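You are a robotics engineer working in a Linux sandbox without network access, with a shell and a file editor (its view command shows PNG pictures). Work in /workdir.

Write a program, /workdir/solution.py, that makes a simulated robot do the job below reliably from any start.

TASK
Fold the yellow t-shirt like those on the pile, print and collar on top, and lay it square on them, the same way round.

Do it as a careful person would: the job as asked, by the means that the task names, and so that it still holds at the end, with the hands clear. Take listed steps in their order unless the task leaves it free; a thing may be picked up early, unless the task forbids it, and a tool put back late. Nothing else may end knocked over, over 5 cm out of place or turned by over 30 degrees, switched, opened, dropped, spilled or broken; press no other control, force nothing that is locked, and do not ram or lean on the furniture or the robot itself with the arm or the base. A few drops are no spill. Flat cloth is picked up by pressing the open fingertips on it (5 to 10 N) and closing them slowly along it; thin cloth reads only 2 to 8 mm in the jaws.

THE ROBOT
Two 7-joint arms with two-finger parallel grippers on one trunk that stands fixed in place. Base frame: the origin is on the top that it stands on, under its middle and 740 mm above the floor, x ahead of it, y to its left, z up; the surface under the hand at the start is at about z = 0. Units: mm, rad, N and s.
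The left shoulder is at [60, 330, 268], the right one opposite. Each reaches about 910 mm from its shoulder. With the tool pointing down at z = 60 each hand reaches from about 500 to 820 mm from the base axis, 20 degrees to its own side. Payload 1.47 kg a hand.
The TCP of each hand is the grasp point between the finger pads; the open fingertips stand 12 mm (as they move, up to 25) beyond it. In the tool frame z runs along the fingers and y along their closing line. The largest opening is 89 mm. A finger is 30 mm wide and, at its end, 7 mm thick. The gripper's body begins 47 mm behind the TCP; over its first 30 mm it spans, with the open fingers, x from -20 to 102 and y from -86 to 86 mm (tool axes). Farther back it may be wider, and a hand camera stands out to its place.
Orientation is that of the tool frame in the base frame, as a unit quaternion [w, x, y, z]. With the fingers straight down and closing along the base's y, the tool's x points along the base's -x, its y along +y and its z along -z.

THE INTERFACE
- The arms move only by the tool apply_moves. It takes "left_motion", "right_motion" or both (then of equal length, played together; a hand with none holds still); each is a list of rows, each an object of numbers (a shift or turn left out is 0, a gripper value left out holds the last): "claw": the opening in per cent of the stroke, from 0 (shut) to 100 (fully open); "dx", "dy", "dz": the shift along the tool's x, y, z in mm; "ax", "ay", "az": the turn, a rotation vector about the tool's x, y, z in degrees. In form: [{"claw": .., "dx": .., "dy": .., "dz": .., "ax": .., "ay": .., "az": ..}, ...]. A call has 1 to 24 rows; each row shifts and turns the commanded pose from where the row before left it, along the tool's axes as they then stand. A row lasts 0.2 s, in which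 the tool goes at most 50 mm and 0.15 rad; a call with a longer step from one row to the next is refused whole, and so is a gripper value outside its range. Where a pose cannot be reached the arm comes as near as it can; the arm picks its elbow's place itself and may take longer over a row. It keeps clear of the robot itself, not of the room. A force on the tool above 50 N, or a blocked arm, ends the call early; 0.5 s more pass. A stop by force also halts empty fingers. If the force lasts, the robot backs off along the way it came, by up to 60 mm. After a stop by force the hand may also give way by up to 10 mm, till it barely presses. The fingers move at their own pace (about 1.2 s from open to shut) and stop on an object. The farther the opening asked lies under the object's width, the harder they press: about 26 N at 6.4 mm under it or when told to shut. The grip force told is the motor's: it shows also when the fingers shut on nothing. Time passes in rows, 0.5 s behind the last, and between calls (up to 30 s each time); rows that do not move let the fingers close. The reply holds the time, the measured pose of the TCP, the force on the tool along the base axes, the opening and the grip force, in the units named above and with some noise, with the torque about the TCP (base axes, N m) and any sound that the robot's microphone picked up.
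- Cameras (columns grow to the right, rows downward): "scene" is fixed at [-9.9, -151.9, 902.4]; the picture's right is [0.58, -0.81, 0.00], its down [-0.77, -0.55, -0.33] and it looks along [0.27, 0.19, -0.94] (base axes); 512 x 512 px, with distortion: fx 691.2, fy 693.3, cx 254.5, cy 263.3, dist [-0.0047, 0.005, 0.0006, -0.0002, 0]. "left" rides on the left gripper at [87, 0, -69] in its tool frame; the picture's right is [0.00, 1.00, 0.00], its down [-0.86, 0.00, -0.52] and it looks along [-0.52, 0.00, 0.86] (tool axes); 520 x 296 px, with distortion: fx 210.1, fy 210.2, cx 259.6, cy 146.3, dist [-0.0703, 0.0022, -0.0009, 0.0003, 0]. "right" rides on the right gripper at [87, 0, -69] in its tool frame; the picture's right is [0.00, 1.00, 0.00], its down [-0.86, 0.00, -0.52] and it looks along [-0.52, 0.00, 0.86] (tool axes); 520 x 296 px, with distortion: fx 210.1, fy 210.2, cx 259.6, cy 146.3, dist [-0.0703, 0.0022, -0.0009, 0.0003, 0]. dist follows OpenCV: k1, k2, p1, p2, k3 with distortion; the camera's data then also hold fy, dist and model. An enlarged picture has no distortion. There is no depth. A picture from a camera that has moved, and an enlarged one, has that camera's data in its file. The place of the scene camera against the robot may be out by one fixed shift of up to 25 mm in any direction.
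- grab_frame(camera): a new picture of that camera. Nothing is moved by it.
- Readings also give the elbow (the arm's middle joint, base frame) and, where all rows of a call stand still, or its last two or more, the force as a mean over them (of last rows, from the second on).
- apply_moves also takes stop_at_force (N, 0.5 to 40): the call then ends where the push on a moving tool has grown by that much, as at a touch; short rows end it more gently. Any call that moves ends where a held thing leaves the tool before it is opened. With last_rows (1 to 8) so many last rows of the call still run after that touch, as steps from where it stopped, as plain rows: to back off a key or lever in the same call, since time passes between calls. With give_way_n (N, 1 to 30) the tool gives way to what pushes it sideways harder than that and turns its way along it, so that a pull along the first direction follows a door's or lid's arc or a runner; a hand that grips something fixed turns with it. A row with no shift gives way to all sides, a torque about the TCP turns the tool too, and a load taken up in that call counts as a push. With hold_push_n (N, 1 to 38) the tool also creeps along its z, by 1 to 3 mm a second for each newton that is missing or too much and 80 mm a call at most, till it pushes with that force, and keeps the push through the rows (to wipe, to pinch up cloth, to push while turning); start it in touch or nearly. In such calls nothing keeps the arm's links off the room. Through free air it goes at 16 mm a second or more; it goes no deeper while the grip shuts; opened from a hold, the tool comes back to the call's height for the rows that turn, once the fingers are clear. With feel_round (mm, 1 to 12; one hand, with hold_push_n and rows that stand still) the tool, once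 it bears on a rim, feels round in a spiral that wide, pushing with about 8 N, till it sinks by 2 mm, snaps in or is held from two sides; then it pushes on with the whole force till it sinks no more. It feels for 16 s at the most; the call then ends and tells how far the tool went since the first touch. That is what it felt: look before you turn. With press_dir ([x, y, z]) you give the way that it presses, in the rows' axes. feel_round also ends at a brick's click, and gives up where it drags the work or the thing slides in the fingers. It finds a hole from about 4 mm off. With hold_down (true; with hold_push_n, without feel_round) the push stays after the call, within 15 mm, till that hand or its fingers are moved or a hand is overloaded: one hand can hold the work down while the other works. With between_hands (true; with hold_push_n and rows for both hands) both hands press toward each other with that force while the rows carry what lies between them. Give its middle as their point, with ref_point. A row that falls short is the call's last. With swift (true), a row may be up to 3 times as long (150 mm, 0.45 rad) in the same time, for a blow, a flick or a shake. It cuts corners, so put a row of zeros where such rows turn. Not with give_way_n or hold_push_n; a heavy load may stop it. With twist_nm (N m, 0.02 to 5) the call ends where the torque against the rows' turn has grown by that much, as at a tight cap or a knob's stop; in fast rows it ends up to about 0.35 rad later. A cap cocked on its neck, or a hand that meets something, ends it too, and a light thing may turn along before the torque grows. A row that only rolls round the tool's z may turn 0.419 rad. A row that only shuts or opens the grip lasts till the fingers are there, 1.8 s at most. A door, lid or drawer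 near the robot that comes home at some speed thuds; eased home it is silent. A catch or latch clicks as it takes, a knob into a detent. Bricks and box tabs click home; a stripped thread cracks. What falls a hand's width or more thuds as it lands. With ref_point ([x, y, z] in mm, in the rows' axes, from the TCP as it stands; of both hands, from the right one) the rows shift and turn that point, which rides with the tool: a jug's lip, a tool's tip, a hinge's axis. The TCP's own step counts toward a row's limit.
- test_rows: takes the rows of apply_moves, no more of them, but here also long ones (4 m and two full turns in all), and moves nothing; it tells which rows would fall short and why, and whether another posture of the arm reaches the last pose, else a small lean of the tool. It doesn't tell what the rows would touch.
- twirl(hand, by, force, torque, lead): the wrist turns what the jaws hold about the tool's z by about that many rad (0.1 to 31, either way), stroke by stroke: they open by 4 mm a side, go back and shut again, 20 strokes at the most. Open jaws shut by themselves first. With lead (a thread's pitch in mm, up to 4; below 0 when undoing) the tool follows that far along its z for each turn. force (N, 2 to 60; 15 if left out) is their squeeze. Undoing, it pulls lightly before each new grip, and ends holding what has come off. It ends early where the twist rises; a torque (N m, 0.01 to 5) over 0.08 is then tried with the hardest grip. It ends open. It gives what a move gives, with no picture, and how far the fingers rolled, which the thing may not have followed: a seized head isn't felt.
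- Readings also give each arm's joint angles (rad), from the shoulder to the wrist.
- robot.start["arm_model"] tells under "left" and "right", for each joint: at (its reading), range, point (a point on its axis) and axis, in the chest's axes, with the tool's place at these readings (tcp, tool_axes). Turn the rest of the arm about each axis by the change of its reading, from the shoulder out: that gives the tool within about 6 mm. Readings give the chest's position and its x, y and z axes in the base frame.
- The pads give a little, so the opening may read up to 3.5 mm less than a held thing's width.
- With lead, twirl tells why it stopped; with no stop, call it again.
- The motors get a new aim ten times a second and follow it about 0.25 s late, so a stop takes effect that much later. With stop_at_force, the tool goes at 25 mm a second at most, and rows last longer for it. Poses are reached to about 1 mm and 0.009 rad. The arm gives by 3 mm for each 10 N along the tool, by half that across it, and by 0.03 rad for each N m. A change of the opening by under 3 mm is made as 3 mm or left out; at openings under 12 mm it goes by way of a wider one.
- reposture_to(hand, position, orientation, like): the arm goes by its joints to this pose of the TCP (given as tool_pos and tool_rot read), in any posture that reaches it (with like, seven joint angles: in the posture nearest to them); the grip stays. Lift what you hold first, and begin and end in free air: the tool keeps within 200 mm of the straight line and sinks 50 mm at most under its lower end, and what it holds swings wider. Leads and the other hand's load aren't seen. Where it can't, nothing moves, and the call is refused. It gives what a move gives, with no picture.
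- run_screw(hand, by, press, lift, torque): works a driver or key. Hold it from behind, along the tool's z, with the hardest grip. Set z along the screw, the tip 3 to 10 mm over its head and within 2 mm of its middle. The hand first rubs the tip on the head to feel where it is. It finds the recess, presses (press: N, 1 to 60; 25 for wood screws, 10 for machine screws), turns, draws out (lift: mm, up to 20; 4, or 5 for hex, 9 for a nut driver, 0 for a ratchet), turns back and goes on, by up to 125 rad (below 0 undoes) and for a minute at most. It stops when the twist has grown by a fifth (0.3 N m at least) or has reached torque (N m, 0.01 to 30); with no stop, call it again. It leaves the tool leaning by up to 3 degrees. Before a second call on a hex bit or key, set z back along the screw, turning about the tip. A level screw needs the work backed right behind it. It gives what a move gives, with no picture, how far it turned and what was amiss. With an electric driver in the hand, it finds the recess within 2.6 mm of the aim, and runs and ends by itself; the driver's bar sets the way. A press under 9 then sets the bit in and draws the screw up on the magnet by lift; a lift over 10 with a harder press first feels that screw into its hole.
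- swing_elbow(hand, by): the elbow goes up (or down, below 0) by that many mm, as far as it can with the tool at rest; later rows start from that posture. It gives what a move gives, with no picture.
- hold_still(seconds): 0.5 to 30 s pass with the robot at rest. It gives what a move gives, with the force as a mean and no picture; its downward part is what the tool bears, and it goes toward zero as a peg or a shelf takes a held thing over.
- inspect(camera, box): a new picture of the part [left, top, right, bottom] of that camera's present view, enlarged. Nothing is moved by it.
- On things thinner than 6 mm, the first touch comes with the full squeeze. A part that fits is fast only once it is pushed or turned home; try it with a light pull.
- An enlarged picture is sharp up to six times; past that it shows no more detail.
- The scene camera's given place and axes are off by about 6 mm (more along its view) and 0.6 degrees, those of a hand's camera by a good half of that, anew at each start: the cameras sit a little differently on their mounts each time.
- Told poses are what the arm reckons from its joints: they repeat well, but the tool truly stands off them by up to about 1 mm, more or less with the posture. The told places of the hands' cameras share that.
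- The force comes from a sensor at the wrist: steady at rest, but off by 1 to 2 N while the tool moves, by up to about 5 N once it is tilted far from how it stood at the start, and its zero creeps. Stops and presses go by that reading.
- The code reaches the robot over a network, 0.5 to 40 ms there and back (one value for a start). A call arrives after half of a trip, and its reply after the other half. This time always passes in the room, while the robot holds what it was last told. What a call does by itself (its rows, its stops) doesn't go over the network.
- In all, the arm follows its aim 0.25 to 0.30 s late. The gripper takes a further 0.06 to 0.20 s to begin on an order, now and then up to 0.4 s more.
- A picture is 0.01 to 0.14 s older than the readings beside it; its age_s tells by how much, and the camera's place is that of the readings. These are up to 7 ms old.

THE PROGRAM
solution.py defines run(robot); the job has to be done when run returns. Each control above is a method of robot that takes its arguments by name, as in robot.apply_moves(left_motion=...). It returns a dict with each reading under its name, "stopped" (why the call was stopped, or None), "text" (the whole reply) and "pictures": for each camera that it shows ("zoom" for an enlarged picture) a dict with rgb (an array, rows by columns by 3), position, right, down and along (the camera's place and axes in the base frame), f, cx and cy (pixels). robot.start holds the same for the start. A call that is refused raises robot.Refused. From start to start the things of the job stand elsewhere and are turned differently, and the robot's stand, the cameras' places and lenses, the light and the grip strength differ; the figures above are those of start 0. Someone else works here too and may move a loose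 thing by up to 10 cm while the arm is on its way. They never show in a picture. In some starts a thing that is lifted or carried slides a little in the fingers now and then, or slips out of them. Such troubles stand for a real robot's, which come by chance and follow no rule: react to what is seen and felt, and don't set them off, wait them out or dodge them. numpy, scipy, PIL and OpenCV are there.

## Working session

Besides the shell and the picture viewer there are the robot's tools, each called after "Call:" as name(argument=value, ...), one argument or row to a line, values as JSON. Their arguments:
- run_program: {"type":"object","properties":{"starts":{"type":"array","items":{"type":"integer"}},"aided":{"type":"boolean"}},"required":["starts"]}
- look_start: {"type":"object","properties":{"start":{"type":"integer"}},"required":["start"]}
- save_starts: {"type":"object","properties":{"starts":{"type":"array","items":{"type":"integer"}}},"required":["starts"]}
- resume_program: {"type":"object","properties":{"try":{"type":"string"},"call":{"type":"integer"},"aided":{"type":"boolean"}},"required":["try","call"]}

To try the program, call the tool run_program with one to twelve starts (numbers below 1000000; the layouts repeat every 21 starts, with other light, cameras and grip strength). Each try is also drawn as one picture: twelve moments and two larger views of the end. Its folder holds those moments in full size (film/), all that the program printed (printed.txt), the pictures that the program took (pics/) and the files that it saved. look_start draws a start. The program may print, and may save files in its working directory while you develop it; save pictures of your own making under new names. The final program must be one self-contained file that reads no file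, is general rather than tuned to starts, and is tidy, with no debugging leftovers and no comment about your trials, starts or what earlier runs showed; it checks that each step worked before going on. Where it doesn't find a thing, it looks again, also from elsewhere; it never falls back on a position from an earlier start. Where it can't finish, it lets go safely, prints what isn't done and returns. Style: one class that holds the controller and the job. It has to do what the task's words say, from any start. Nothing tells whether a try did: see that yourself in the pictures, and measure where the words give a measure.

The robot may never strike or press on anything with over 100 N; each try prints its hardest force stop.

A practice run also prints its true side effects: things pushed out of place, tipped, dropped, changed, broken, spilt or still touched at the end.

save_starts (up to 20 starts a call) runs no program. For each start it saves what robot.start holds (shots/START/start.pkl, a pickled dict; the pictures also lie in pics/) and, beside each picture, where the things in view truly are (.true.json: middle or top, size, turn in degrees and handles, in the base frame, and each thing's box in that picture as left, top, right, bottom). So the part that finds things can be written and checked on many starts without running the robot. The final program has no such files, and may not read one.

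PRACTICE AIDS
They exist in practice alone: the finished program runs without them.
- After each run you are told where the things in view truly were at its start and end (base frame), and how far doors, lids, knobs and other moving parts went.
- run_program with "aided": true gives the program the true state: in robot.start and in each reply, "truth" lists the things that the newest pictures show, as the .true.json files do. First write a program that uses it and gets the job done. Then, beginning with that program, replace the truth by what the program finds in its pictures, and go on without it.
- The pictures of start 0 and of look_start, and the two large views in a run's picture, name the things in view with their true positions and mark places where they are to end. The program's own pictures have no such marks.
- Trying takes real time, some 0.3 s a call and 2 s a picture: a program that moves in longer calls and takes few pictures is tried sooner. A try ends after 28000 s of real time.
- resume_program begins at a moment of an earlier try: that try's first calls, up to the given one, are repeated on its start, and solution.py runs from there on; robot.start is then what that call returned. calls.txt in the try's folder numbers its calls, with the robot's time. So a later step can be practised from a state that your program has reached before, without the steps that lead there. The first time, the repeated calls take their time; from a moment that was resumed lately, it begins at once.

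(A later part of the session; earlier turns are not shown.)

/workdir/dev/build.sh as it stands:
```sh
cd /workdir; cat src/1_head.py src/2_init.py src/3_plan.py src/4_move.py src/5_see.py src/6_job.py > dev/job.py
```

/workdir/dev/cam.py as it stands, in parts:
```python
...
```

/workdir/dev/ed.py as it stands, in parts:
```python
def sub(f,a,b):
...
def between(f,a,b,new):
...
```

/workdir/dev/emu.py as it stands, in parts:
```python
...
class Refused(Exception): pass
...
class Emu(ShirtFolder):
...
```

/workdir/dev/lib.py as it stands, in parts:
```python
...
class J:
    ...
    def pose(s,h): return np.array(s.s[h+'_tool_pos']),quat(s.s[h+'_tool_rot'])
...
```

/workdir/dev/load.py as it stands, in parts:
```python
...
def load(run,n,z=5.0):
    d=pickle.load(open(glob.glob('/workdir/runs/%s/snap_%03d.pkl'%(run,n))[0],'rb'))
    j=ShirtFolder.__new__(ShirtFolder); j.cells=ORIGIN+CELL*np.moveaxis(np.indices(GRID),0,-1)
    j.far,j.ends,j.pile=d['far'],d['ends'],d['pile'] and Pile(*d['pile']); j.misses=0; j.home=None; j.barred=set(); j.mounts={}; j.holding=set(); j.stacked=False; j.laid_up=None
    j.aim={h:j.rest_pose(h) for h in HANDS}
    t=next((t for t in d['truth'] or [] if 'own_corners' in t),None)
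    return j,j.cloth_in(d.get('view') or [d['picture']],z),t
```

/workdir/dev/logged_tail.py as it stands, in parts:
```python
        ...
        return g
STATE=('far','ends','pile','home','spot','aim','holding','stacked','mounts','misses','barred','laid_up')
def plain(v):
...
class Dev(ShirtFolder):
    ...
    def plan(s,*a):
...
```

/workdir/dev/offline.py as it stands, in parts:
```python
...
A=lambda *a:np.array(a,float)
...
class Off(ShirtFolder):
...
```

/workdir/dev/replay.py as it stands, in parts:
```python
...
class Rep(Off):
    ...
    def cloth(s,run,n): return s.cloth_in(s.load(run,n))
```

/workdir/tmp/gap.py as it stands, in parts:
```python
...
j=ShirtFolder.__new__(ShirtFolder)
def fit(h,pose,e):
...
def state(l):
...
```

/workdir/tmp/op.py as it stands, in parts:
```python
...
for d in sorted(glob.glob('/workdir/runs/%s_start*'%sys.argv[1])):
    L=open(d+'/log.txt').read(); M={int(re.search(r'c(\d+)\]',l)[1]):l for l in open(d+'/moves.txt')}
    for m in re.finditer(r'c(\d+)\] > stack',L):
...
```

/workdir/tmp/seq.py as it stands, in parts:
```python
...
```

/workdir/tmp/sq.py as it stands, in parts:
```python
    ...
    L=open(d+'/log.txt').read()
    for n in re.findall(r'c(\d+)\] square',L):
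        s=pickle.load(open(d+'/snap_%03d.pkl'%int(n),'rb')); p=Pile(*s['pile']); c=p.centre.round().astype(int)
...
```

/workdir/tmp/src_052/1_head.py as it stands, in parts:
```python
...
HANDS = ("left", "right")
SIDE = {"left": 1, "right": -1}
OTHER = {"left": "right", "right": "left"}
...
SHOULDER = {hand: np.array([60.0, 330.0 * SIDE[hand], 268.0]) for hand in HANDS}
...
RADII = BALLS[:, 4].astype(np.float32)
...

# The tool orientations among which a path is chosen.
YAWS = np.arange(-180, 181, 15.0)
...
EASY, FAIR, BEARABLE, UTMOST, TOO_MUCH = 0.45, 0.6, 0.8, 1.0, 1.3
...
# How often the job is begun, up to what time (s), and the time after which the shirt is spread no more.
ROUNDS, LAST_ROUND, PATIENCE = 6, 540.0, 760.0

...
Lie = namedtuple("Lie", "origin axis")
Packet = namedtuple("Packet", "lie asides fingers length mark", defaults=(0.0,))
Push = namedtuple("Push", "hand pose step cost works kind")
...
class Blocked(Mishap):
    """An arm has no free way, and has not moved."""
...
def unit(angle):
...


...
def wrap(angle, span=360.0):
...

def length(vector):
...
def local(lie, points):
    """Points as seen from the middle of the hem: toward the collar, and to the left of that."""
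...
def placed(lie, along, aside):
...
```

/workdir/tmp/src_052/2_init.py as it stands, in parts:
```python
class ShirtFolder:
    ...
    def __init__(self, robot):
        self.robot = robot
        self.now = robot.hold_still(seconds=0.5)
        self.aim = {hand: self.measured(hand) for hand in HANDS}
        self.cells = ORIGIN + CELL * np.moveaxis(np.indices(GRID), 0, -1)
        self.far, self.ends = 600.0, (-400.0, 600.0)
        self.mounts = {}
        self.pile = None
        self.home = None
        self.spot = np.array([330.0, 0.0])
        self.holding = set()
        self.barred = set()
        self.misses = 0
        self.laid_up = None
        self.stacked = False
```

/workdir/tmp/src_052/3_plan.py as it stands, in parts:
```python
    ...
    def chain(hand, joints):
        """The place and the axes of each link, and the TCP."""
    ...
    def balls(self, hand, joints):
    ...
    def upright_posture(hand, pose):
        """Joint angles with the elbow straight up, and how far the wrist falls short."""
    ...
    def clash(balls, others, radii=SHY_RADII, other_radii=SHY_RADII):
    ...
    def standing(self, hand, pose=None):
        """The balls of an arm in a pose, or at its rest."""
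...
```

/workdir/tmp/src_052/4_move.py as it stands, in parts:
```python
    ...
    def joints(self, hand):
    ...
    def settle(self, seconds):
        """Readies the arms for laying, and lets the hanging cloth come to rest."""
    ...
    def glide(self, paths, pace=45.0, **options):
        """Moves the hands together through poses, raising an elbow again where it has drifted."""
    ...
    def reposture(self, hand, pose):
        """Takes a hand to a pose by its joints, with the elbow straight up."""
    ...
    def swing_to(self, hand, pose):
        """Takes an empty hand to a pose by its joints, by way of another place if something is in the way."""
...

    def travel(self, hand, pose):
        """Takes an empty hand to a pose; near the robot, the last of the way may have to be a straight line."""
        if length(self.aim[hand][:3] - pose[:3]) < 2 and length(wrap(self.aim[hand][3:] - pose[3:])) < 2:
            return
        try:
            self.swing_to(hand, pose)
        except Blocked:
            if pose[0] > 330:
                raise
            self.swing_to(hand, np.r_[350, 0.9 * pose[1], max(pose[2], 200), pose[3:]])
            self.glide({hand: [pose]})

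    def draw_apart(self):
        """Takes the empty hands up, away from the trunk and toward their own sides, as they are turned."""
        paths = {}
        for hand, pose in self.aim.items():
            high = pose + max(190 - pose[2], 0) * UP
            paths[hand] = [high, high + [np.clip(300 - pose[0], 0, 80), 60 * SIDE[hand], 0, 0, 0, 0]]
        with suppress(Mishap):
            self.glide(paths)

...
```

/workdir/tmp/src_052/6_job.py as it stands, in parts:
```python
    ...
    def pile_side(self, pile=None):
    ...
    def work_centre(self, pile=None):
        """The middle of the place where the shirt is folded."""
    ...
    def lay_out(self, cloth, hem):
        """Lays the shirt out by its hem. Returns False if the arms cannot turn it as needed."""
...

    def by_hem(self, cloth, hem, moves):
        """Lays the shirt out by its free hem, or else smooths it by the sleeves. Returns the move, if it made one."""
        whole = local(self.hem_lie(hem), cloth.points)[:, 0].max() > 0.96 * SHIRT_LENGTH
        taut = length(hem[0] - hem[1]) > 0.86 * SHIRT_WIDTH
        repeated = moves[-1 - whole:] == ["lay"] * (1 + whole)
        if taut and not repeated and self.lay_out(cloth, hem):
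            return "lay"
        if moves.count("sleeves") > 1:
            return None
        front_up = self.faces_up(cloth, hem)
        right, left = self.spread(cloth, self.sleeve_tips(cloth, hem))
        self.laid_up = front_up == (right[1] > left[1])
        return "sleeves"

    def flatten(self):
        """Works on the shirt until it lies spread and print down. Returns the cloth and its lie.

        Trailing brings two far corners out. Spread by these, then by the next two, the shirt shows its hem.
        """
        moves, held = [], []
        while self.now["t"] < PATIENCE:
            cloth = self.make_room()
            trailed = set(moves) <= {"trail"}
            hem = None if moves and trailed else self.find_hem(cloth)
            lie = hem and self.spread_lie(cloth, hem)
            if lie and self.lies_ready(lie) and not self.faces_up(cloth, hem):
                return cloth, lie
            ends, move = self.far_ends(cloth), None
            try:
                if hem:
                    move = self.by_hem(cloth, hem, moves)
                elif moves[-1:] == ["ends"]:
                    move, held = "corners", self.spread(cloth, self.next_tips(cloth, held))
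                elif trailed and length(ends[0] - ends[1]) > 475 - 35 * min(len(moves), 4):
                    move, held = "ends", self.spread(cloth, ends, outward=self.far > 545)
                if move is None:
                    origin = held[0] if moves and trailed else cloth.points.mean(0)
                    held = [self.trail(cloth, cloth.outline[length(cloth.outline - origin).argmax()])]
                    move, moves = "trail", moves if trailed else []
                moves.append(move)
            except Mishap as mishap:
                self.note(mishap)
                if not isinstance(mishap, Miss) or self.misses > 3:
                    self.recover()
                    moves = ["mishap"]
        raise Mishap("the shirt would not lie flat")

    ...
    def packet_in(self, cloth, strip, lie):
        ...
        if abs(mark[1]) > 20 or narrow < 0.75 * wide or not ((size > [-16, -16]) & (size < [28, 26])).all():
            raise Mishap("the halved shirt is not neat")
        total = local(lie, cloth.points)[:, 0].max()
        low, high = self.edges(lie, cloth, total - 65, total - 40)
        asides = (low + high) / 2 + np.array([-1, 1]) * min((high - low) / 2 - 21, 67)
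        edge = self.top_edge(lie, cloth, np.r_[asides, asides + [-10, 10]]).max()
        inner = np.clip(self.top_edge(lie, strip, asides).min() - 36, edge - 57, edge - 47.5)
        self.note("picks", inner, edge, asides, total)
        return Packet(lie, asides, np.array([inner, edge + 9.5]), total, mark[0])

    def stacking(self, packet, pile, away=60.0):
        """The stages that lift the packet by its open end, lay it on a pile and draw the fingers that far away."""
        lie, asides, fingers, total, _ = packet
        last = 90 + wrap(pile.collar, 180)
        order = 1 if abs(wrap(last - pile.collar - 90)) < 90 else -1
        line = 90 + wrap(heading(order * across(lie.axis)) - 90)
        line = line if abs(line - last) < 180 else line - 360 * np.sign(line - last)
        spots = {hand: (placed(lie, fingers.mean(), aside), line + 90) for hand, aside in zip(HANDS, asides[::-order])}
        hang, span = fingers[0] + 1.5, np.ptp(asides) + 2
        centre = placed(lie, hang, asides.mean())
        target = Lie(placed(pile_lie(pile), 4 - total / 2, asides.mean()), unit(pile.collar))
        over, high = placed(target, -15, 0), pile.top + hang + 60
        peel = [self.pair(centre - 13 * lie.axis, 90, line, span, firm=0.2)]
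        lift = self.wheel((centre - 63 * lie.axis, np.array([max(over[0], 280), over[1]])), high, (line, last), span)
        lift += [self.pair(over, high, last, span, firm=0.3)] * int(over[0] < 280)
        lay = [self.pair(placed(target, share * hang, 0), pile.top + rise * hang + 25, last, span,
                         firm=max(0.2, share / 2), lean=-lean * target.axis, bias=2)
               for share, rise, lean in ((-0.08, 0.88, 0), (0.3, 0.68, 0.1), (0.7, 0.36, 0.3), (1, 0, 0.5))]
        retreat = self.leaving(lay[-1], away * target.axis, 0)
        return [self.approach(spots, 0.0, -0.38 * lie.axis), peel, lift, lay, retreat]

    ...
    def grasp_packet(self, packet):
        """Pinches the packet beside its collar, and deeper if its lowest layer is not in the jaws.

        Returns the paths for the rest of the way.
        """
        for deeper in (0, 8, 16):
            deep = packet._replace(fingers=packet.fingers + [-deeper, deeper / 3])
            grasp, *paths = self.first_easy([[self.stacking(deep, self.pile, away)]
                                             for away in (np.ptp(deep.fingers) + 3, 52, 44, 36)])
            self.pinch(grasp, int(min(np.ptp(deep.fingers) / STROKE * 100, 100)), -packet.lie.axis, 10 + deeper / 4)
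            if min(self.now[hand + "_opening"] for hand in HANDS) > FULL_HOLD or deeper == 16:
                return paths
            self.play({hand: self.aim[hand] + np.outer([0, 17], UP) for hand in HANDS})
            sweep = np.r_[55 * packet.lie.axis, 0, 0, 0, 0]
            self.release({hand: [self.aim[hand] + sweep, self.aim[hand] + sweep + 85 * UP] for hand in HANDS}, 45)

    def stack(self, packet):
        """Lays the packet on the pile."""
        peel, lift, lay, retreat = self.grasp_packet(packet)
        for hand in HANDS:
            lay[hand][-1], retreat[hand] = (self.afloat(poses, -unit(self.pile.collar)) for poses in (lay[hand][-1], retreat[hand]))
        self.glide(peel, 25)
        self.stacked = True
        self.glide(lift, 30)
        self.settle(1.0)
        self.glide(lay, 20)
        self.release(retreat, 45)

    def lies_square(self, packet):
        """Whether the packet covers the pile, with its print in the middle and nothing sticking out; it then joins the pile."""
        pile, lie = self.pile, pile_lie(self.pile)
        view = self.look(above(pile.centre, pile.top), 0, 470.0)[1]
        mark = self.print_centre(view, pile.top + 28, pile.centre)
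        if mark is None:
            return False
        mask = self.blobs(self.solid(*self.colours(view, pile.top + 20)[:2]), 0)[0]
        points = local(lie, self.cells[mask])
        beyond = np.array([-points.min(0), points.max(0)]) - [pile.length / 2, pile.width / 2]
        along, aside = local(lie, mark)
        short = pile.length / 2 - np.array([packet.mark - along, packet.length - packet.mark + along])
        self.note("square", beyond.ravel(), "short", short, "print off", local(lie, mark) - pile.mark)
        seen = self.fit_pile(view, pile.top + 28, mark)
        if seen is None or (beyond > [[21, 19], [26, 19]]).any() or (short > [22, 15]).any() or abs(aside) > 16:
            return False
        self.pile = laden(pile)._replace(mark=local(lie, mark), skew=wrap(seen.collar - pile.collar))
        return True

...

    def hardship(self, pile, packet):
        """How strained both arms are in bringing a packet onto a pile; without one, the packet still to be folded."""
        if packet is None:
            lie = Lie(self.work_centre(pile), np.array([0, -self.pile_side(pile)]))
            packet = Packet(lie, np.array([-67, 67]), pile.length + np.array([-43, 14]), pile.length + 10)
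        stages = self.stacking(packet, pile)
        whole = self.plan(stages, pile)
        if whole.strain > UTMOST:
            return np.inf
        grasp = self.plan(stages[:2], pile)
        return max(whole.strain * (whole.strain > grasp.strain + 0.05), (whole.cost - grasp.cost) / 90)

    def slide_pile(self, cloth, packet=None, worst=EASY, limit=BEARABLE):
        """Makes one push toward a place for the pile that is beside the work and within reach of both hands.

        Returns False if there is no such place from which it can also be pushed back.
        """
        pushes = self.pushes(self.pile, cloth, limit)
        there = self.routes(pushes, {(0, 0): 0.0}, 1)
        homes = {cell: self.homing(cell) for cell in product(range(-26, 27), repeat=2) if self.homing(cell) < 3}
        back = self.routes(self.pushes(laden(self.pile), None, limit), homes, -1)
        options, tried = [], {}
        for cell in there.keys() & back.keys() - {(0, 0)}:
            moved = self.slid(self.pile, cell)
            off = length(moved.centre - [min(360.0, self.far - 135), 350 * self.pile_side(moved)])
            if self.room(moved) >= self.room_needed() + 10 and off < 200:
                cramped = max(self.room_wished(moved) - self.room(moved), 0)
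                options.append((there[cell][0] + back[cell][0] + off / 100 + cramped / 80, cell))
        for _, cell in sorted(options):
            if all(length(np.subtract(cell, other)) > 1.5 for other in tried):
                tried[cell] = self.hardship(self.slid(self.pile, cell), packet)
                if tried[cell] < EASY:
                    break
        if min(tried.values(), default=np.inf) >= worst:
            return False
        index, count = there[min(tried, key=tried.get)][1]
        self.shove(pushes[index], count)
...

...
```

View /workdir/tmp/a.png

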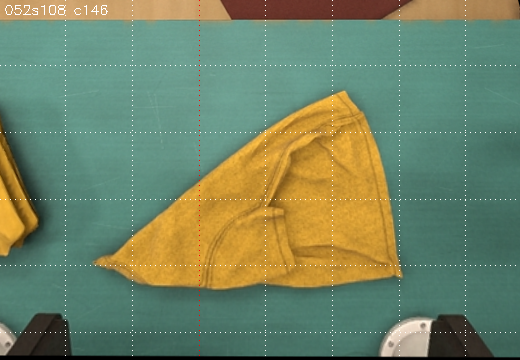

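```bash
cd /workdir; python - <<'E'
import sys; sys.path.insert(0,'dev')
from ed import *
between('4_move.py','    def travel(self, hand, pose):','    def draw_apart(self):','''    def travel(self, hand, pose):
        """Takes an empty hand to a pose. Near the trunk or the other hand, the last of the way may be a straight line."""
        if length(self.aim[hand][:3] - pose[:3]) < 2 and length(wrap(self.aim[hand][3:] - pose[3:])) < 2:
            return
        with suppress(Blocked):
            self.swing_to(hand, pose)
            return
        x, y, z = *pose[:2], max(pose[2], 200)
        stops = [np.r_[place, z, pose[3:]] for place in
                 ((max(x, 350), 0.9 * y), (max(x, 300), y + 140 * SIDE[hand]), (max(x, 350), y + 240 * SIDE[hand]))]
        others = self.balls(OTHER[hand], self.joints(OTHER[hand]))
        for stop in sorted(stops, key=lambda stop: self.clash(self.standing(hand, stop), others)):
            with suppress(Blocked):
                self.swing_to(hand, stop)
                self.glide({hand: [pose]})
                return
        raise Blocked("an arm has no free way")

''')
sub('6_job.py','''    def by_hem(self, cloth, hem, moves):''','''    def by_hem(self, cloth, hem, moves, failures):''')
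sub('6_job.py','''        if taut and not repeated and self.lay_out(cloth, hem):
            return "lay"
        if moves.count("sleeves") > 1:''','''        if taut and not repeated and failures < 2 and self.lay_out(cloth, hem):
            return "lay"
        if moves.count("sleeves") > 1 or failures > 2:''')
sub('6_job.py','''        moves, held = [], []
''','''        moves, held, failures = [], [], 0
''')
sub('6_job.py','self.by_hem(cloth, hem, moves)','self.by_hem(cloth, hem, moves, failures)')
sub('6_job.py','''                    origin = held[0] if moves and trailed else cloth.points.mean(0)
''','''                    origin = held[0] if moves and trailed else cloth.points.mean(0) + 60 * failures * unit(137 * failures)
''')
sub('6_job.py','''                moves.append(move)
''','''                moves, failures = moves + [move], 0
''')
sub('6_job.py','''                    moves = ["mishap"]
''','''                    moves, failures = ["mishap"], failures + 1
''')
sub('6_job.py','''            deep = packet._replace(fingers=packet.fingers + [-deeper, deeper / 3])
''','''            lie = Lie(placed(packet.lie, -deeper, 0), packet.lie.axis)
            deep = packet._replace(lie=lie, fingers=packet.fingers + [0, deeper * 4 / 3])
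''')
sub('6_job.py','''-packet.lie.axis, 10 + deeper / 4)''','''-lie.axis, 10 + deeper / 4)''')
sub('6_job.py','''np.r_[55 * packet.lie.axis, 0, 0, 0, 0]''','''np.r_[55 * lie.axis, 0, 0, 0, 0]''')
sub('6_job.py','''        self.stacked = True
        self.glide(lift, 30)
        self.settle(1.0)
        self.glide(lay, 20)
''','''        self.stacked = True
        self.awkward.append(self.pile.centre)
        self.glide(lift, 30)
        self.settle(1.0)
        self.glide(lay, 20)
        self.awkward.pop()
''')
sub('2_init.py','''        self.misses = 0
''','''        self.awkward = []
        self.misses = 0
''')
between('6_job.py','    def hardship(self, pile, packet):','    def slide_pile(','''    def hardship(self, pile, packet):
        """How strained both arms are in bringing a packet onto a pile; without one, the packet still to be folded.

        It is more where a hand comes near a shoulder, and where a packet could not be laid before.
        """
        if packet is None:
            lie = Lie(self.work_centre(pile), np.array([0, -self.pile_side(pile)]))
            packet = Packet(lie, np.array([-67, 67]), pile.length + np.array([-43, 14]), pile.length + 10)
        stages = self.stacking(packet, pile)
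        whole = self.plan(stages, pile)
        if whole.strain > UTMOST:
            return np.inf
        grasp = self.plan(stages[:2], pile)
        gap = min(length(way.tip - SHOULDER[OTHER[hand]]) for point in stages[3] for hand, way in point.items())
        failed = sum(length(pile.centre - place) < 30 for place in self.awkward)
        return max(whole.strain * (whole.strain > grasp.strain + 0.05), (whole.cost - grasp.cost) / 90,
                   (SHOULDER_ROOM - gap) / 50) + 0.4 * failed

''')
sub('1_head.py','''# The tool orientations among''','''# The distance from the other arm's shoulder at which a hand is at ease.
SHOULDER_ROOM = 170.0

# The tool orientations among''')
sub('1_head.py','''"lie asides fingers length mark", defaults=(0.0,))''','''"lie asides fingers length width mark", defaults=(0.0, (0.0, 0.0)))''')
sub('6_job.py','''total, mark[0])''','''total, size[1] + self.pile.width, mark)''')
sub('6_job.py','''        lie, asides, fingers, total, _ = packet
''','''        lie, asides, fingers, total = packet[:4]
''')
sub('6_job.py','''        along, aside = local(lie, mark)
        short = pile.length / 2 - np.array([packet.mark - along, packet.length - packet.mark + along])
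''','''        fold, middle = local(lie, mark) - packet.mark
        short = np.array([fold, -fold - packet.length, abs(middle) - packet.width / 2])
        short += [pile.length / 2, pile.length / 2, pile.width / 2]
''')
sub('6_job.py','''        if seen is None or (beyond > [[21, 19], [26, 19]]).any() or (short > [22, 15]).any() or abs(aside) > 16:
''','''        if seen is None or (beyond > [[21, 19], [26, 19]]).any() or (short > [22, 15, 14]).any() or abs(middle + packet.mark[1]) > 19:
''')
sub('1_head.py','6, 540.0, 760.0','8, 820.0, 1000.0')
E
sed -i "s/'barred','laid_up')/'barred','laid_up','awkward')/" dev/logged_tail.py
sed -i "s/j.laid_up=None/j.laid_up=None; j.awkward=[]/" dev/load.py
bash dev/build.sh; export OMP_NUM_THREADS=1; (python dev/emu.py -1 0 8 > tmp/o1.txt 2>&1 & python dev/emu.py -1 1 > tmp/o2.txt 2>&1; wait); cat tmp/o1.txt tmp/o2.txt | cut -c1-600; grep -o "LAY=.*" dev/offline.py
```

```text
== 0 room fold:5/0.04 fold:9/0.28 halve:15/0.11 [r>[ 287 -223]] bring:12/0.14 stack:29/0.14 [l>[ 266 -422]] return 15s
== 8 [r>[ 372 -352]] room:26/0.33 fold:5/0.02 fold:11/0.13 halve:11/0.01 bring:27/0.33 stack:38/0.33 [r>[ 259 -140]] return 10s
== 1 [l>[244 116]] [l>[331 466]] room:26/0.25 fold:8/0.25 fold:6/0.03 halve:15/0.11 bring:29/0.37 stack:36/0.07 [l>[206 -39]] [r>[196 -78]] return 28s
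LAY={0:(680,-900,600,265,-425,-96),1:(675,-620,880,204,-80,-104),2:(565,-510,990,221,534,91),3:(565,-715,780,318,348,111),4:(565,-790,685,351,310,89),5:(560,-800,700,326,253,120),6:(565,-480,1010,218,549,61),7:(565,-700,800,326,321,91),8:(665,-585,890,259,-148,-62),9:(565,-405,1100,290,692,75),10:(580,-900,590,277,111,79),11:(560,-700,800,364,349,76),12:(670,-790,700,287,-416,-79),13:(515,-450,1050,213,640,83),14:(530,-650,850,296,491,98),15:(462,-595,895,290,512,81),16:(565,-600,900,268,455,80),17:(565,-600,900,277,402,97),18:(565,-650,850,328,388,73),19:(462,-795,700,274,281,82),20:(562,-900,600,263,88,105)}
```

```bash
cd /workdir; cat > tmp/gap3.py <<'E'
import sys; sys.path.insert(0,'/workdir/tmp'); sys.path.insert(0,'/workdir/dev')
from gap import *
from offline import Off
def own(h,q):
    p,t,tcp=j.chain(h,q); b=j.balls(h,q)[9:]; c=p[1]+t[1]@[0,70,0]; r=RADII[9:]
    g0=length(b-SHOULDER[h])-r; g1=length(b-c)-r; g2=length(b-j.balls(h,q)[1])-r
    return int(g0.min()),int(g0.argmin()+9),int(g1.min()),int(g2.min()),int(length(tcp-SHOULDER[h])),round(float(q[3]),2)
S=[]
for f in glob.glob('/workdir/runs/0[345]*/moves.txt'):
    for l in open(f):
        if ' l:[' not in l or ' e[' not in l: continue
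        try: s=state(l)
        except Exception: continue
        for h in HANDS:
            b=j.balls(h,j.upright_posture(h,s[h][0])[0])
            if (length(b[9:]-SHOULDER[h])-RADII[9:]).min()<125: S.append((own(h,fit(h,*s[h])),h[0],'meet' in l and h+' hand out' in l,s[h][0].astype(int).tolist()))
for s in sorted(S)[:14]: print(s)
print([s for s in S if s[2]])
o=Off(0); o.awkward=[]
for c in ((287,-223),(290,-180),(330,-260),(345,-420)):
    pile=o.pile._replace(centre=np.array(c,float)); lie=Lie(np.array([360.,-40]),np.array([0,1.])); pk=Packet(lie,np.array([-67,67]),np.array([160,215.]),215)
    p=o.plan(o.stacking(pk,pile),pile); print(c,round(p.cost),round(p.strain,2),o.hardship(pile,pk))
    for h in HANDS:
        for pose in p.paths[3][h][:2]: print('  ',h,pose,own(h,o.upright_posture(h,pose)[0]))
E
python tmp/gap3.py
```

```text
((89, 9, 105, 153, 330, 3.12), 'r', False, [287, -182, 47, -3, -12, 4])
((90, 9, 85, 154, 328, 3.12), 'r', False, [287, -182, 50, -2, -12, 4])
((91, 9, 94, 154, 305, 3.12), 'l', False, [190, 178, 14, 2, 12, -7])
((100, 9, 139, 159, 321, 3.09), 'l', True, [110, 531, -2, 1, -24, 0])
((103, 9, 132, 161, 319, 3.08), 'l', False, [86, 530, -3, 1, -24, 0])
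((106, 9, 99, 162, 337, 3.07), 'l', False, [260, 184, 12, -177, 0, 4])
((106, 9, 108, 163, 322, 3.07), 'l', False, [190, 156, 6, 2, 12, -6])
((108, 9, 104, 164, 319, 3.06), 'r', False, [286, -179, 69, -6, -18, -4])
((108, 9, 122, 164, 299, 3.06), 'r', False, [153, -170, 12, 89, 12, 0])
((109, 9, 94, 165, 336, 3.05), 'r', False, [295, -165, 61, -1, -15, 0])
((109, 9, 118, 164, 309, 3.06), 'r', False, [231, -242, 5, -120, -11, 0])
((109, 9, 134, 164, 339, 3.06), 'r', False, [277, -201, 14, 2, 1, 10])
((110, 9, 101, 165, 340, 3.05), 'l', False, [256, 173, 12, 179, 0, 4])
((111, 9, 98, 166, 357, 3.05), 'r', False, [264, -140, 15, 149, 12, -6])
[((100, 9, 139, 159, 321, 3.09), 'l', True, [110, 531, -2, 1, -24, 0])]
(287, -223) 42 0.07 0.17428357167848302
   left [ 178.33 -143.2   220.12  -96.      0.      0.  ] (413, 9, 419, 367, 488, 1.93)
   left [ 239.36 -149.62  187.82  -96.      0.      0.  ] (421, 9, 426, 372, 515, 1.9)
   right [ 164.11 -278.46  220.12  -81.     36.    -36.  ] (106, 15, 111, 171, 131, 2.6)
   right [ 225.14 -284.87  187.82  -66.     24.    -24.  ] (153, 15, 162, 223, 192, 2.57)
(290, -180) 42 0.07 0.17063473109436472
   left [ 181.33 -100.2   220.12  -96.      0.      0.  ] (378, 9, 384, 342, 447, 2.09)
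   left [ 242.36 -106.62  187.82  -96.      0.      0.  ] (386, 9, 391, 347, 476, 2.05)
   right [ 167.11 -235.46  220.12  -66.     24.    -36.  ] (132, 15, 133, 189, 157, 2.54)
   right [ 228.14 -241.87  187.82  -66.     24.    -24.  ] (163, 15, 165, 230, 208, 2.56)
(330, -260) 39 0.07 0.13589420254441026
   left [ 221.33 -180.2   220.12  -96.      0.      0.  ] (455, 9, 460, 396, 535, 1.73)
   left [ 282.36 -186.62  187.82  -96.      0.      0.  ] (467, 9, 472, 405, 565, 1.67)
   right [ 207.11 -315.46  220.12  -96.     24.    -36.  ] (140, 15, 144, 195, 163, 2.51)
   right [ 268.14 -321.87  187.82  -96.     24.    -24.  ] (178, 15, 177, 241, 225, 2.53)
(345, -420) 44 0.07 0.18941108950794242
   left [ 236.33 -340.2   220.12  -96.    -12.    -12.  ] (569, 9, 573, 474, 690, 0.95)
   left [ 297.36 -346.62  187.82  -96.    -12.      0.  ] (561, 9, 565, 468, 714, 1.04)
   right [ 222.11 -475.46  220.12  -96.     24.      0.  ] (188, 15, 195, 255, 225, 2.53)
   right [ 283.14 -481.87  187.82  -96.     12.    -12.  ] (235, 15, 248, 277, 282, 2.45)
```

```bash
cd /workdir; python - <<'E'
import sys; sys.path.insert(0,'dev')
from ed import *
sub('6_job.py','''        gap = min(length(way.tip - SHOULDER[OTHER[hand]]) for point in stages[3] for hand, way in point.items())
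''','''        gap = min(length((way.tip - place)[:2]) for way in stages[3][0].values() for place in SHOULDER.values())
''')
sub('1_head.py',"The distance from the other arm's shoulder at which a hand is at ease.","The distance from a shoulder at which a hand is at ease.")
E
bash dev/build.sh; export OMP_NUM_THREADS=1; (for s in 1 2 3; do python dev/emu.py -$s 0 8 12; done > tmp/o1.txt 2>&1 & for s in 1 2 3; do python dev/emu.py -$s 1; done > tmp/o2.txt 2>&1; wait); cat tmp/o1.txt tmp/o2.txt | cut -c1-600
```

```text
== 0 room fold:5/0.04 fold:9/0.28 halve:15/0.11 [r>[ 287 -223]] [l>[ 347 -229]] bring:12/0.14 stack:26/0.14 [l>[ 326 -428]] [r>[ 266 -422]] return 29s
== 8 [r>[ 372 -352]] room:26/0.33 fold:5/0.02 fold:11/0.13 halve:11/0.01 bring:27/0.33 stack:38/0.33 [r>[ 259 -140]] return 10s
== 12 room fold:5/0.04 fold:8/0.22 halve:22/0.28 [l>[ 302 -477]] bring:13/0.03 stack:36/0.38 [r>[ 291 -418]] return 12s
== 0 room fold:6/0.05 fold:8/0.24 halve:12/0.05 [l>[ 251 -546]] bring:10/0.06 stack:55/0.30 [r>[ 263 -427]] return 16s
== 8 [r>[ 356 -348]] room:26/0.33 fold:5/0.02 fold:10/0.09 halve:13/0.04 bring:23/0.22 stack:48/0.33 [r>[ 253 -154]] return 11s
== 12 room fold:6/0.04 fold:6/0.14 halve:11/0.03 [l>[ 297 -490]] bring:9/0.01 stack:30/0.06 [r>[ 281 -411]] return 12s
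== 0 room fold:6/0.03 fold:10/0.35 halve:11/0.03 [r>[ 282 -226]] [l>[ 342 -233]] bring:27/0.07 stack:40/0.07 [l>[ 321 -431]] [r>[ 261 -425]] return 28s
== 8 [r>[ 363 -348]] room:26/0.33 fold:5/0.02 fold:10/0.12 halve:13/0.23 bring:27/0.33 stack:38/0.33 [r>[ 260 -154]] return 9s
== 12 room fold:6/0.03 fold:9/0.31 halve:13/0.07 [l>[ 299 -490]] bring:9/0.02 stack:31/0.28 [r>[ 284 -412]] return 12s
== 1 [l>[244 116]] [l>[331 466]] room:26/0.25 fold:8/0.25 fold:6/0.03 halve:15/0.11 bring:29/0.37 stack:36/0.07 [l>[206 -39]] [r>[196 -78]] return 29s
== 1 [l>[255 125]] [l>[332 436]] room:12/0.08 fold:7/0.02 fold:6/0.02 halve:18/0.19 bring:24/0.07 stack:24/0.07 [l>[206 -69]] [r>[202 -88]] return 23s
== 1 [l>[251 126]] [l>[328 437]] room:11/0.06 fold:9/0.25 fold:5/0.03 halve:14/0.04 bring:24/0.14 stack:28/0.17 [l>[202 -68]] [r>[198 -87]] return 24s
```

```bash
cd /workdir; export OMP_NUM_THREADS=1; cat > tmp/t108.py <<'E'
import sys; sys.path.insert(0,'/workdir/dev')
from emu import *
j=Emu(3,np.random.default_rng(0))
j.reposture('left',A(447,-224,110,12,0,0)); real=j.robot.reposture_to
def rp(hand,position,orientation,like):
    if length(A(*position)[:2]-[281,-268])<40: raise Refused('x')
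    print('rep',hand,np.round(position)); return real(hand,position,orientation,like)
j.robot.reposture_to=rp
j.travel('right',A(281.6,-268.5,110,27.2,0,24)); print(j.aim)
import load as L,re,glob
for d in sorted(glob.glob('/workdir/runs/052_start*')):
    T=open(d+'/log.txt').read()
    for m in re.finditer(r'c(\d+)\] square',T):
        p=list(re.finditer(r'packet \[(.*?)\] crooked \S+ print \[(.*?)\].*\n.*picks .* (\S+)\n',T[:m.start()]))[-1]
        k,_,_=L.load(d.split('/')[-1],int(m[1])); v=L.pickle.load(open(d+'/snap_%03d.pkl'%int(m[1]),'rb'))['view']; k.look=lambda *a:(0,v); k.note=lambda *w:print(d[-3:],*w,end=' ')
        size,mark=(np.array(x.split(),float) for x in (p[1],p[2]))
        print(k.lies_square(Packet(0,0,0,float(p[3]),size[1]+k.pile.width,mark)))
E
(python tmp/t108.py > tmp/o1.txt 2>&1 & THICK=4 python dev/emu.py 3 3 > tmp/o2.txt 2>&1; wait); cat tmp/o1.txt tmp/o2.txt | cut -c1-400
```

```text
rep right [ 320. -440.  305.]
rep right [ 420. -440.  305.]
rep right [ 305. -418.  223.]
{'left': array([ 447., -224.,  110.,   12.,    0.,    0.]), 'right': array([ 281.6, -268.5,  110. ,   27.2,    0. ,   24. ])}
106 square [29.4 14.6  4.8 -5.5] short [  8.6 -12.8   2.1] print off [  2.9 -10.4] False
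107 square [-6.3  1.2  3.7  1.4] short [ 16.7 -14.7   0.6] print off [8.  1.4] True
115 square [-1.5 -6.5 10.4  8.8] short [13.1 -2.8 13.6] print off [1.8 6.8] True
119 square [12.5 -3.3 -2.5 15.8] short [-2.  -1.6  9. ] print off [-6.2 17. ] True
120 square [ 8.1 10.   1.  -0.5] short [ 0.4 -2.6  4.7] print off [5.3 1. ] True
122 square [26.1 20.2 -4.3 29. ] short [-26.3  19.1  -3.7] print off [-24.8  -3.8] False
122 square [ 7.5  9.9  0.8 -1.6] short [ 5.7 -8.9 10. ] print off [  2.4 -20.5] True
124 square [-6.8  0.7 17.4  5.2] short [18.3 -6.   6.8] print off [12.6  7.5] True
125 square [-0.4 -5.6  7.4  3.5] short [ 8.  -2.7  7.1] print off [-2.5  6.2] True
== 3 room trail:1/0.00 trail:0/0.00 spread:2/0.00 spread2:2/0.01 spread2:3/0.00 lay:7/0.01 lay:10/0.01 relay:7/0.02 respread:3/0.02 fold:10/0.10 fold:5/0.03 halve:25/0.05 bring:7/0.00 stack:31/0.03 return 14s
```

```bash
cd /workdir; python - <<'E'
import sys; sys.path.insert(0,'dev')
from ed import *
sub('6_job.py','''        if seen is None or (beyond > [[21, 19], [26, 19]]).any() or (short > [22, 15, 14]).any() or abs(middle + packet.mark[1]) > 19:
''','''        if seen is None or (beyond > [[21, 19], [26, 19]]).any() or (short > [22, 15, 16]).any():
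''')
sub('6_job.py','''        if mark is None:
            return False
        mask = self.blobs''','''        if mark is None or abs(local(lie, mark)[1]) > 19:
            return False
        mask = self.blobs''')
E
bash dev/build.sh; cat dev/job.py dev/logged_tail.py > solution.py; python -c "import solution"; rm -rf tmp/src_053; cp -r src tmp/src_053
```

```text
(no output)
```

Call:
run_program(
  starts=[126,127,129,117,140,143,114,111,118,121],
)

```text
start 126: the program ran to its end; ended at 444 s after 217 calls; force stops 0; side effects: none; picture: runs/053_start126/film.png
truly, at the start (base frame, mm): yellow t-shirt middle [197.0, -81.0, 26.0], its own corners (two of the hem, then the upper outer ends) [[213.0, -91.0, 1.0], [191.0, -28.0, 1.0], [176.0, 11.0, 5.0], [248.0, -166.0, 1.0]], the middle of its top edge [218.0, 32.0, 1.0], 24% lying open; folded yellow t-shirt middle [265.0, -425.0, 52.0], turned -96.0 degrees; folded yellow t-shirt middle [270.0, -424.0, 31.0], turned -95.0 degrees; folded yellow t-shirt middle [264.0, -432.0, 10.0], turned -97.0 degrees
truly, at the end (base frame, mm): yellow t-shirt middle [246.0, -429.0, 77.0], its own corners (two of the hem, then the upper outer ends) [[351.0, -414.0, 76.0], [339.0, -470.0, 80.0], [244.0, -485.0, 70.0], [232.0, -347.0, 70.0]], the middle of its top edge [350.0, -425.0, 83.0], 27% lying open; folded yellow t-shirt middle [258.0, -431.0, 52.0], turned -95.0 degrees; folded yellow t-shirt middle [264.0, -430.0, 31.0], turned -94.0 degrees; folded yellow t-shirt middle [260.0, -430.0, 10.0], turned -95.0 degrees
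The shirt lies folded on the pile.

start 127: the program ran to its end; ended at 962 s after 451 calls; force stops 0; side effects: none; picture: runs/053_start127/film.png
truly, at the start (base frame, mm): yellow t-shirt middle [215.0, 195.0, 26.0], its own corners (two of the hem, then the upper outer ends) [[233.0, 189.0, 1.0], [197.0, 245.0, 1.0], [174.0, 281.0, 5.0], [284.0, 124.0, 1.0]], the middle of its top edge [210.0, 310.0, 1.0], 24% lying open; folded yellow t-shirt middle [204.0, -80.0, 52.0], turned -104.0 degrees; folded yellow t-shirt middle [210.0, -82.0, 31.0], turned -103.0 degrees; folded yellow t-shirt middle [203.0, -85.0, 10.0], turned -105.0 degrees
truly, at the end (base frame, mm): yellow t-shirt middle [165.0, -83.0, 76.0], its own corners (two of the hem, then the upper outer ends) [[256.0, -77.0, 74.0], [261.0, -138.0, 73.0], [168.0, -119.0, 69.0], [140.0, 22.0, 69.0]], the middle of its top edge [262.0, -105.0, 70.0], 27% lying open
The shirt lies folded on the pile.

start 129: the program ran to its end; ended at 512 s after 266 calls; force stops 0; side effects: none; picture: runs/053_start129/film.png
truly, at the start (base frame, mm): yellow t-shirt middle [253.0, 15.0, 26.0], its own corners (two of the hem, then the upper outer ends) [[235.0, 18.0, 1.0], [281.0, -31.0, 1.0], [310.0, -61.0, 5.0], [172.0, 72.0, 1.0]], the middle of its top edge [280.0, -97.0, 1.0], 24% lying open; folded yellow t-shirt middle [318.0, 348.0, 52.0], turned 111.0 degrees; folded yellow t-shirt middle [315.0, 344.0, 31.0], turned 112.0 degrees; folded yellow t-shirt middle [318.0, 349.0, 10.0], turned 109.0 degrees
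truly, at the end (base frame, mm): yellow t-shirt middle [333.0, 350.0, 77.0], its own corners (two of the hem, then the upper outer ends) [[264.0, 320.0, 71.0], [231.0, 339.0, 81.0], [316.0, 356.0, 67.0], [399.0, 303.0, 89.0]], the middle of its top edge [239.0, 319.0, 66.0], 24% lying open; folded yellow t-shirt middle [318.0, 348.0, 52.0], turned 111.0 degrees; folded yellow t-shirt middle [315.0, 344.0, 31.0], turned 112.0 degrees; folded yellow t-shirt middle [318.0, 349.0, 10.0], turned 109.0 degrees
The shirt lies folded on the pile.

start 117: the program ran to its end; ended at 367 s after 191 calls; force stops 0; side effects: none; picture: runs/053_start117/film.png
truly, at the start (base frame, mm): yellow t-shirt middle [209.0, -3.0, 26.0], its own corners (two of the hem, then the upper outer ends) [[227.0, -7.0, 1.0], [185.0, 45.0, 1.0], [158.0, 77.0, 5.0], [285.0, -66.0, 1.0]], the middle of its top edge [191.0, 111.0, 1.0], 24% lying open; folded yellow t-shirt middle [287.0, -416.0, 52.0], turned -79.0 degrees; folded yellow t-shirt middle [293.0, -405.0, 31.0], turned -78.0 degrees; folded yellow t-shirt middle [289.0, -412.0, 10.0], turned -81.0 degrees
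truly, at the end (base frame, mm): yellow t-shirt middle [264.0, -418.0, 77.0], its own corners (two of the hem, then the upper outer ends) [[353.0, -344.0, 77.0], [358.0, -440.0, 72.0], [267.0, -501.0, 72.0], [261.0, -377.0, 77.0]], the middle of its top edge [370.0, -393.0, 64.0], 27% lying open; folded yellow t-shirt middle [286.0, -416.0, 52.0], turned -78.0 degrees; folded yellow t-shirt middle [292.0, -405.0, 31.0], turned -77.0 degrees; folded yellow t-shirt middle [288.0, -407.0, 10.0], turned -79.0 degrees
The shirt lies folded on the pile.

start 140: the program ran to its end; ended at 344 s after 189 calls; force stops 0; side effects: none; picture: runs/053_start140/film.png
truly, at the start (base frame, mm): yellow t-shirt middle [295.0, 28.0, 26.0], its own corners (two of the hem, then the upper outer ends) [[279.0, 39.0, 1.0], [298.0, -25.0, 1.0], [311.0, -65.0, 5.0], [249.0, 116.0, 1.0]], the middle of its top edge [267.0, -83.0, 1.0], 24% lying open; folded yellow t-shirt middle [296.0, 491.0, 52.0], turned 98.0 degrees; folded yellow t-shirt middle [290.0, 480.0, 31.0], turned 99.0 degrees; folded yellow t-shirt middle [294.0, 487.0, 10.0], turned 96.0 degrees
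truly, at the end (base frame, mm): yellow t-shirt middle [316.0, 486.0, 77.0], its own corners (two of the hem, then the upper outer ends) [[230.0, 439.0, 70.0], [218.0, 499.0, 65.0], [313.0, 481.0, 67.0], [344.0, 404.0, 76.0]], the middle of its top edge [209.0, 460.0, 64.0], 25% lying open; folded yellow t-shirt middle [296.0, 491.0, 52.0], turned 98.0 degrees; folded yellow t-shirt middle [290.0, 480.0, 31.0], turned 99.0 degrees; folded yellow t-shirt middle [294.0, 487.0, 10.0], turned 96.0 degrees
The shirt lies folded on the pile.

start 143: the program ran to its end; ended at 839 s after 384 calls; force stops 0; side effects: none; picture: runs/053_start143/film.png
truly, at the start (base frame, mm): yellow t-shirt middle [354.0, -10.0, 26.0], its own corners (two of the hem, then the upper outer ends) [[336.0, -5.0, 1.0], [376.0, -59.0, 1.0], [401.0, -92.0, 5.0], [281.0, 57.0, 1.0]], the middle of its top edge [367.0, -124.0, 1.0], 24% lying open; folded yellow t-shirt middle [277.0, 402.0, 52.0], turned 97.0 degrees; folded yellow t-shirt middle [270.0, 391.0, 31.0], turned 99.0 degrees; folded yellow t-shirt middle [275.0, 399.0, 10.0], turned 96.0 degrees
truly, at the end (base frame, mm): yellow t-shirt middle [301.0, 391.0, 78.0], its own corners (two of the hem, then the upper outer ends) [[189.0, 364.0, 74.0], [222.0, 436.0, 67.0], [290.0, 453.0, 71.0], [329.0, 307.0, 71.0]], the middle of its top edge [200.0, 386.0, 67.0], 26% lying open; folded yellow t-shirt middle [277.0, 402.0, 52.0], turned 97.0 degrees; folded yellow t-shirt middle [270.0, 391.0, 31.0], turned 99.0 degrees
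Not done: the shirt does not lie square on the pile

start 114: the program ran to its end; ended at 1170 s after 574 calls; force stops 0; side effects: none; picture: runs/053_start114/film.png
truly, at the start (base frame, mm): yellow t-shirt middle [291.0, 351.0, 26.0], its own corners (two of the hem, then the upper outer ends) [[277.0, 363.0, 1.0], [288.0, 297.0, 1.0], [295.0, 256.0, 5.0], [257.0, 443.0, 1.0]], the middle of its top edge [250.0, 243.0, 1.0], 24% lying open; folded yellow t-shirt middle [291.0, 692.0, 52.0], turned 75.0 degrees; folded yellow t-shirt middle [285.0, 693.0, 31.0], turned 76.0 degrees; folded yellow t-shirt middle [292.0, 696.0, 10.0], turned 73.0 degrees
truly, at the end (base frame, mm): yellow t-shirt middle [305.0, 698.0, 78.0], its own corners (two of the hem, then the upper outer ends) [[200.0, 689.0, 66.0], [214.0, 750.0, 68.0], [329.0, 738.0, 71.0], [302.0, 632.0, 75.0]], the middle of its top edge [201.0, 716.0, 74.0], 25% lying open; folded yellow t-shirt middle [294.0, 697.0, 52.0], turned 72.0 degrees; folded yellow t-shirt middle [289.0, 696.0, 31.0], turned 73.0 degrees
The shirt lies folded on the pile.

start 111: the program ran to its end; ended at 387 s after 191 calls; force stops 0; side effects: none; picture: runs/053_start111/film.png
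truly, at the start (base frame, mm): yellow t-shirt middle [358.0, 182.0, 26.0], its own corners (two of the hem, then the upper outer ends) [[341.0, 190.0, 1.0], [370.0, 130.0, 1.0], [388.0, 92.0, 5.0], [299.0, 261.0, 1.0]], the middle of its top edge [348.0, 67.0, 1.0], 24% lying open; folded yellow t-shirt middle [218.0, 549.0, 52.0], turned 61.0 degrees; folded yellow t-shirt middle [213.0, 543.0, 31.0], turned 62.0 degrees; folded yellow t-shirt middle [221.0, 546.0, 10.0], turned 59.0 degrees
truly, at the end (base frame, mm): yellow t-shirt middle [210.0, 549.0, 77.0], its own corners (two of the hem, then the upper outer ends) [[97.0, 578.0, 87.0], [139.0, 619.0, 79.0], [237.0, 591.0, 71.0], [184.0, 472.0, 78.0]], the middle of its top edge [123.0, 609.0, 83.0], 26% lying open; folded yellow t-shirt middle [209.0, 558.0, 52.0], turned 59.0 degrees; folded yellow t-shirt middle [204.0, 552.0, 31.0], turned 60.0 degrees; folded yellow t-shirt middle [206.0, 555.0, 10.0], turned 58.0 degrees
The shirt lies folded on the pile.

start 118: the program ran to its end; ended at 378 s after 193 calls; force stops 0; side effects: none; picture: runs/053_start118/film.png
truly, at the start (base frame, mm): yellow t-shirt middle [267.0, 328.0, 26.0], its own corners (two of the hem, then the upper outer ends) [[250.0, 338.0, 1.0], [273.0, 275.0, 1.0], [289.0, 236.0, 5.0], [215.0, 412.0, 1.0]], the middle of its top edge [246.0, 215.0, 1.0], 23% lying open; folded yellow t-shirt middle [213.0, 640.0, 52.0], turned 83.0 degrees; folded yellow t-shirt middle [208.0, 640.0, 31.0], turned 84.0 degrees; folded yellow t-shirt middle [214.0, 648.0, 10.0], turned 81.0 degrees
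truly, at the end (base frame, mm): yellow t-shirt middle [223.0, 635.0, 76.0], its own corners (two of the hem, then the upper outer ends) [[124.0, 624.0, 77.0], [142.0, 691.0, 75.0], [231.0, 679.0, 71.0], [211.0, 579.0, 70.0]], the middle of its top edge [125.0, 652.0, 65.0], 27% lying open; folded yellow t-shirt middle [213.0, 639.0, 52.0], turned 81.0 degrees
The shirt lies folded on the pile.

start 121: the program ran to its end; ended at 710 s after 355 calls; force stops 0; side effects: none; picture: runs/053_start121/film.png
truly, at the start (base frame, mm): yellow t-shirt middle [247.0, -3.0, 26.0], its own corners (two of the hem, then the upper outer ends) [[230.0, 6.0, 1.0], [257.0, -56.0, 1.0], [275.0, -94.0, 5.0], [189.0, 77.0, 1.0]], the middle of its top edge [234.0, -117.0, 1.0], 24% lying open; folded yellow t-shirt middle [268.0, 455.0, 52.0], turned 80.0 degrees; folded yellow t-shirt middle [263.0, 458.0, 31.0], turned 81.0 degrees; folded yellow t-shirt middle [269.0, 463.0, 10.0], turned 78.0 degrees
truly, at the end (base frame, mm): yellow t-shirt middle [284.0, 450.0, 76.0], its own corners (two of the hem, then the upper outer ends) [[173.0, 451.0, 70.0], [214.0, 497.0, 73.0], [285.0, 500.0, 70.0], [299.0, 347.0, 56.0]], the middle of its top edge [187.0, 471.0, 74.0], 26% lying open; folded yellow t-shirt middle [268.0, 455.0, 52.0], turned 80.0 degrees; folded yellow t-shirt middle [263.0, 458.0, 31.0], turned 81.0 degrees; folded yellow t-shirt middle [269.0, 463.0, 10.0], turned 78.0 degrees
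The shirt lies folded on the pile.
```

```bash
cd /workdir; python tmp/seq.py 053 -a | cut -c1-700; python tmp/op.py 053 | sed 's/ \([0-9.]*\/[0-9.]*@[0-9]* \)\{4,\}|/ ... |/' ; python tmp/sq.py 053
```

```text
53_start111 34@32 T 60@44 T 54@57 S+(480) 105@72 S-(480) 122@87 L 136@104 F 108@120 F 77@136 H K
53_start114 34@32 T 59p@46 S+(450) 97p@61 S-(418) 114p@76 L 131@95 F 100@111 F 74@127 H K !MISHAP_the_shirt_does_ A D 61p@213 T 51@226 T 40@239 T 48@252 T 56@265 S+(448) 102@280 S-(480) 112@295 L 133@312 F 104@328 F 77@344 H K !MISHAP_the_shirt_does_ A D 40@406 T 40@419 T 52@432 S+(480) 102p@447 S-(462) 128p@462 L 141@481 F 106@497 F 74@513 H K
53_start117 35@36 T 47@49 S+(472) 82@64 S-(453) 103@79 L 137@98 F 109@114 F 80@130 H K
53_start118 35@32 T 51@50 S-(470) 104@65 L 140@83 F 109@99 F 79@115 H K
53_start121 35@33 T 57@45 T 52@59 S+(480) 106p@74 S-(480) 128p@89 L 144@108 F 110@124 F 76@140 H K !MISHAP_the_shirt_does_ A D 47p@202 T 41@218 T 53@230 S+(499) 92@245 S-(472) 133p@260 L 146@279 F 110@295 F 75@311 H K
53_start126 36@37 T 72p@50 T 60p@63 S+(480) 87@78 S-(480) 120@95 L 138@113 F 109@129 F 79@145 H K
53_start127 35@29 A D 27@44 27@57 27@69 T 72@81 S+(480) 100@96 L 143@114 F 114@130 F 76@146 H K !MISHAP_the_shirt_does_ A D 56@266 T 49p@280 T 64p@294 S+(487) 90@309 S-(480) 118@326 L 141@343 F 110@359 F 79@375 H K
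53_start129 35@33 T 49@47 S+(471) 93p@62 S-(477) 121p@77 L 140@96 F 105@112 F 73@128 !MISHAP_the_sides_did_n 73@130 T 57p@143 S+(467) 100p@158 S-(471) 122p@173 L 141@192 F 106@208 F 73@224 H K
53_start140 34@32 T 62@44 T 64@57 S-(480) 82p@72 S-(480) 99@87 L 138@105 F 108@121 F 76@137 U 76@148 H K
53_start143 34@33 T 63@46 T 53p@59 S+(480) 78p@74 S-(364) 97p@89 T 61@104 T 48@117 T 51@130 S+(441) 64@145 S-(362) 95@160 T 47p@173 T 52@186 T 55p@199 S+(454) 69p@214 S-(480) 104p@229 T 68@242 S+(480) 87p@257 S-(474) 110p@272 L 134@291 F 106@307 F 75@323 H K !MISHAP_the_shirt_does_
111 ... | square [-0.2 -4.2 12.5  9.3] short [ 9.9 -7.5  6.7] print off [2.  1.8]
114 ... | square [ 8.  25.3 -4.8 -3.8] short [ 7.  -4.9  7.7] print off [-1.3  6.8]
114 ... | square [ 7.5 21.4 -2.4  2. ] short [ 9.  -8.   5.1] print off [ 2.7 -1.9]
114 ... | square [-3.3  4.   1.6 -1.5] short [ 9.3 -5.9  2.6] print off [-7.3  3.5]
117 ... | square [18.8  4.3  2.4 10.5] short [ 1.7  0.9 -5.3] print off [-3.5 10.8]
118 ... | square [ 2.7 -3.9 -4.6  7. ] short [ 4.2 -2.8  1.7] print off [0.4 3.6]
121 ... | square [-5.7 10.9 20.  13.9] short [ 28.4 -22.1  -1.3] print off [12.2 -5.8]
121 ... | square [ 2.2  2.  -4.3  7.4] short [ 2.2 -5.6 -4.1] print off [-6.9 -0.6]
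126 ... | square [-0.7  6.6  8.   4. ] short [ 6.2 -6.6 -5. ] print off [-1.3  0.2]
127 ... | square [-0.7 26.6 -4.   4. ] short [ 12.4 -18.5   1.1] print off [  3.9 -20.2]
127 ... | square [ 7.6  4.8  0.6 17.6] short [ 3.6 -2.9 -4.1] print off [-1.9 -3.2]
129 ... | square [ 2.9  1.4 -3.2 -1.4] short [ 5.7 -8.4  0.3] print off [-3.6  4.9]
140 ... | square [ 8.2 -3.   7.9  6.5] short [ 1.4 -6.1  7.3] print off [-0.1  8. ]
143 ... | square [12.4 -3.6 -4.2 26.2] short [ 3.1  1.9 17.6] print off [-13.3  10.2]
```

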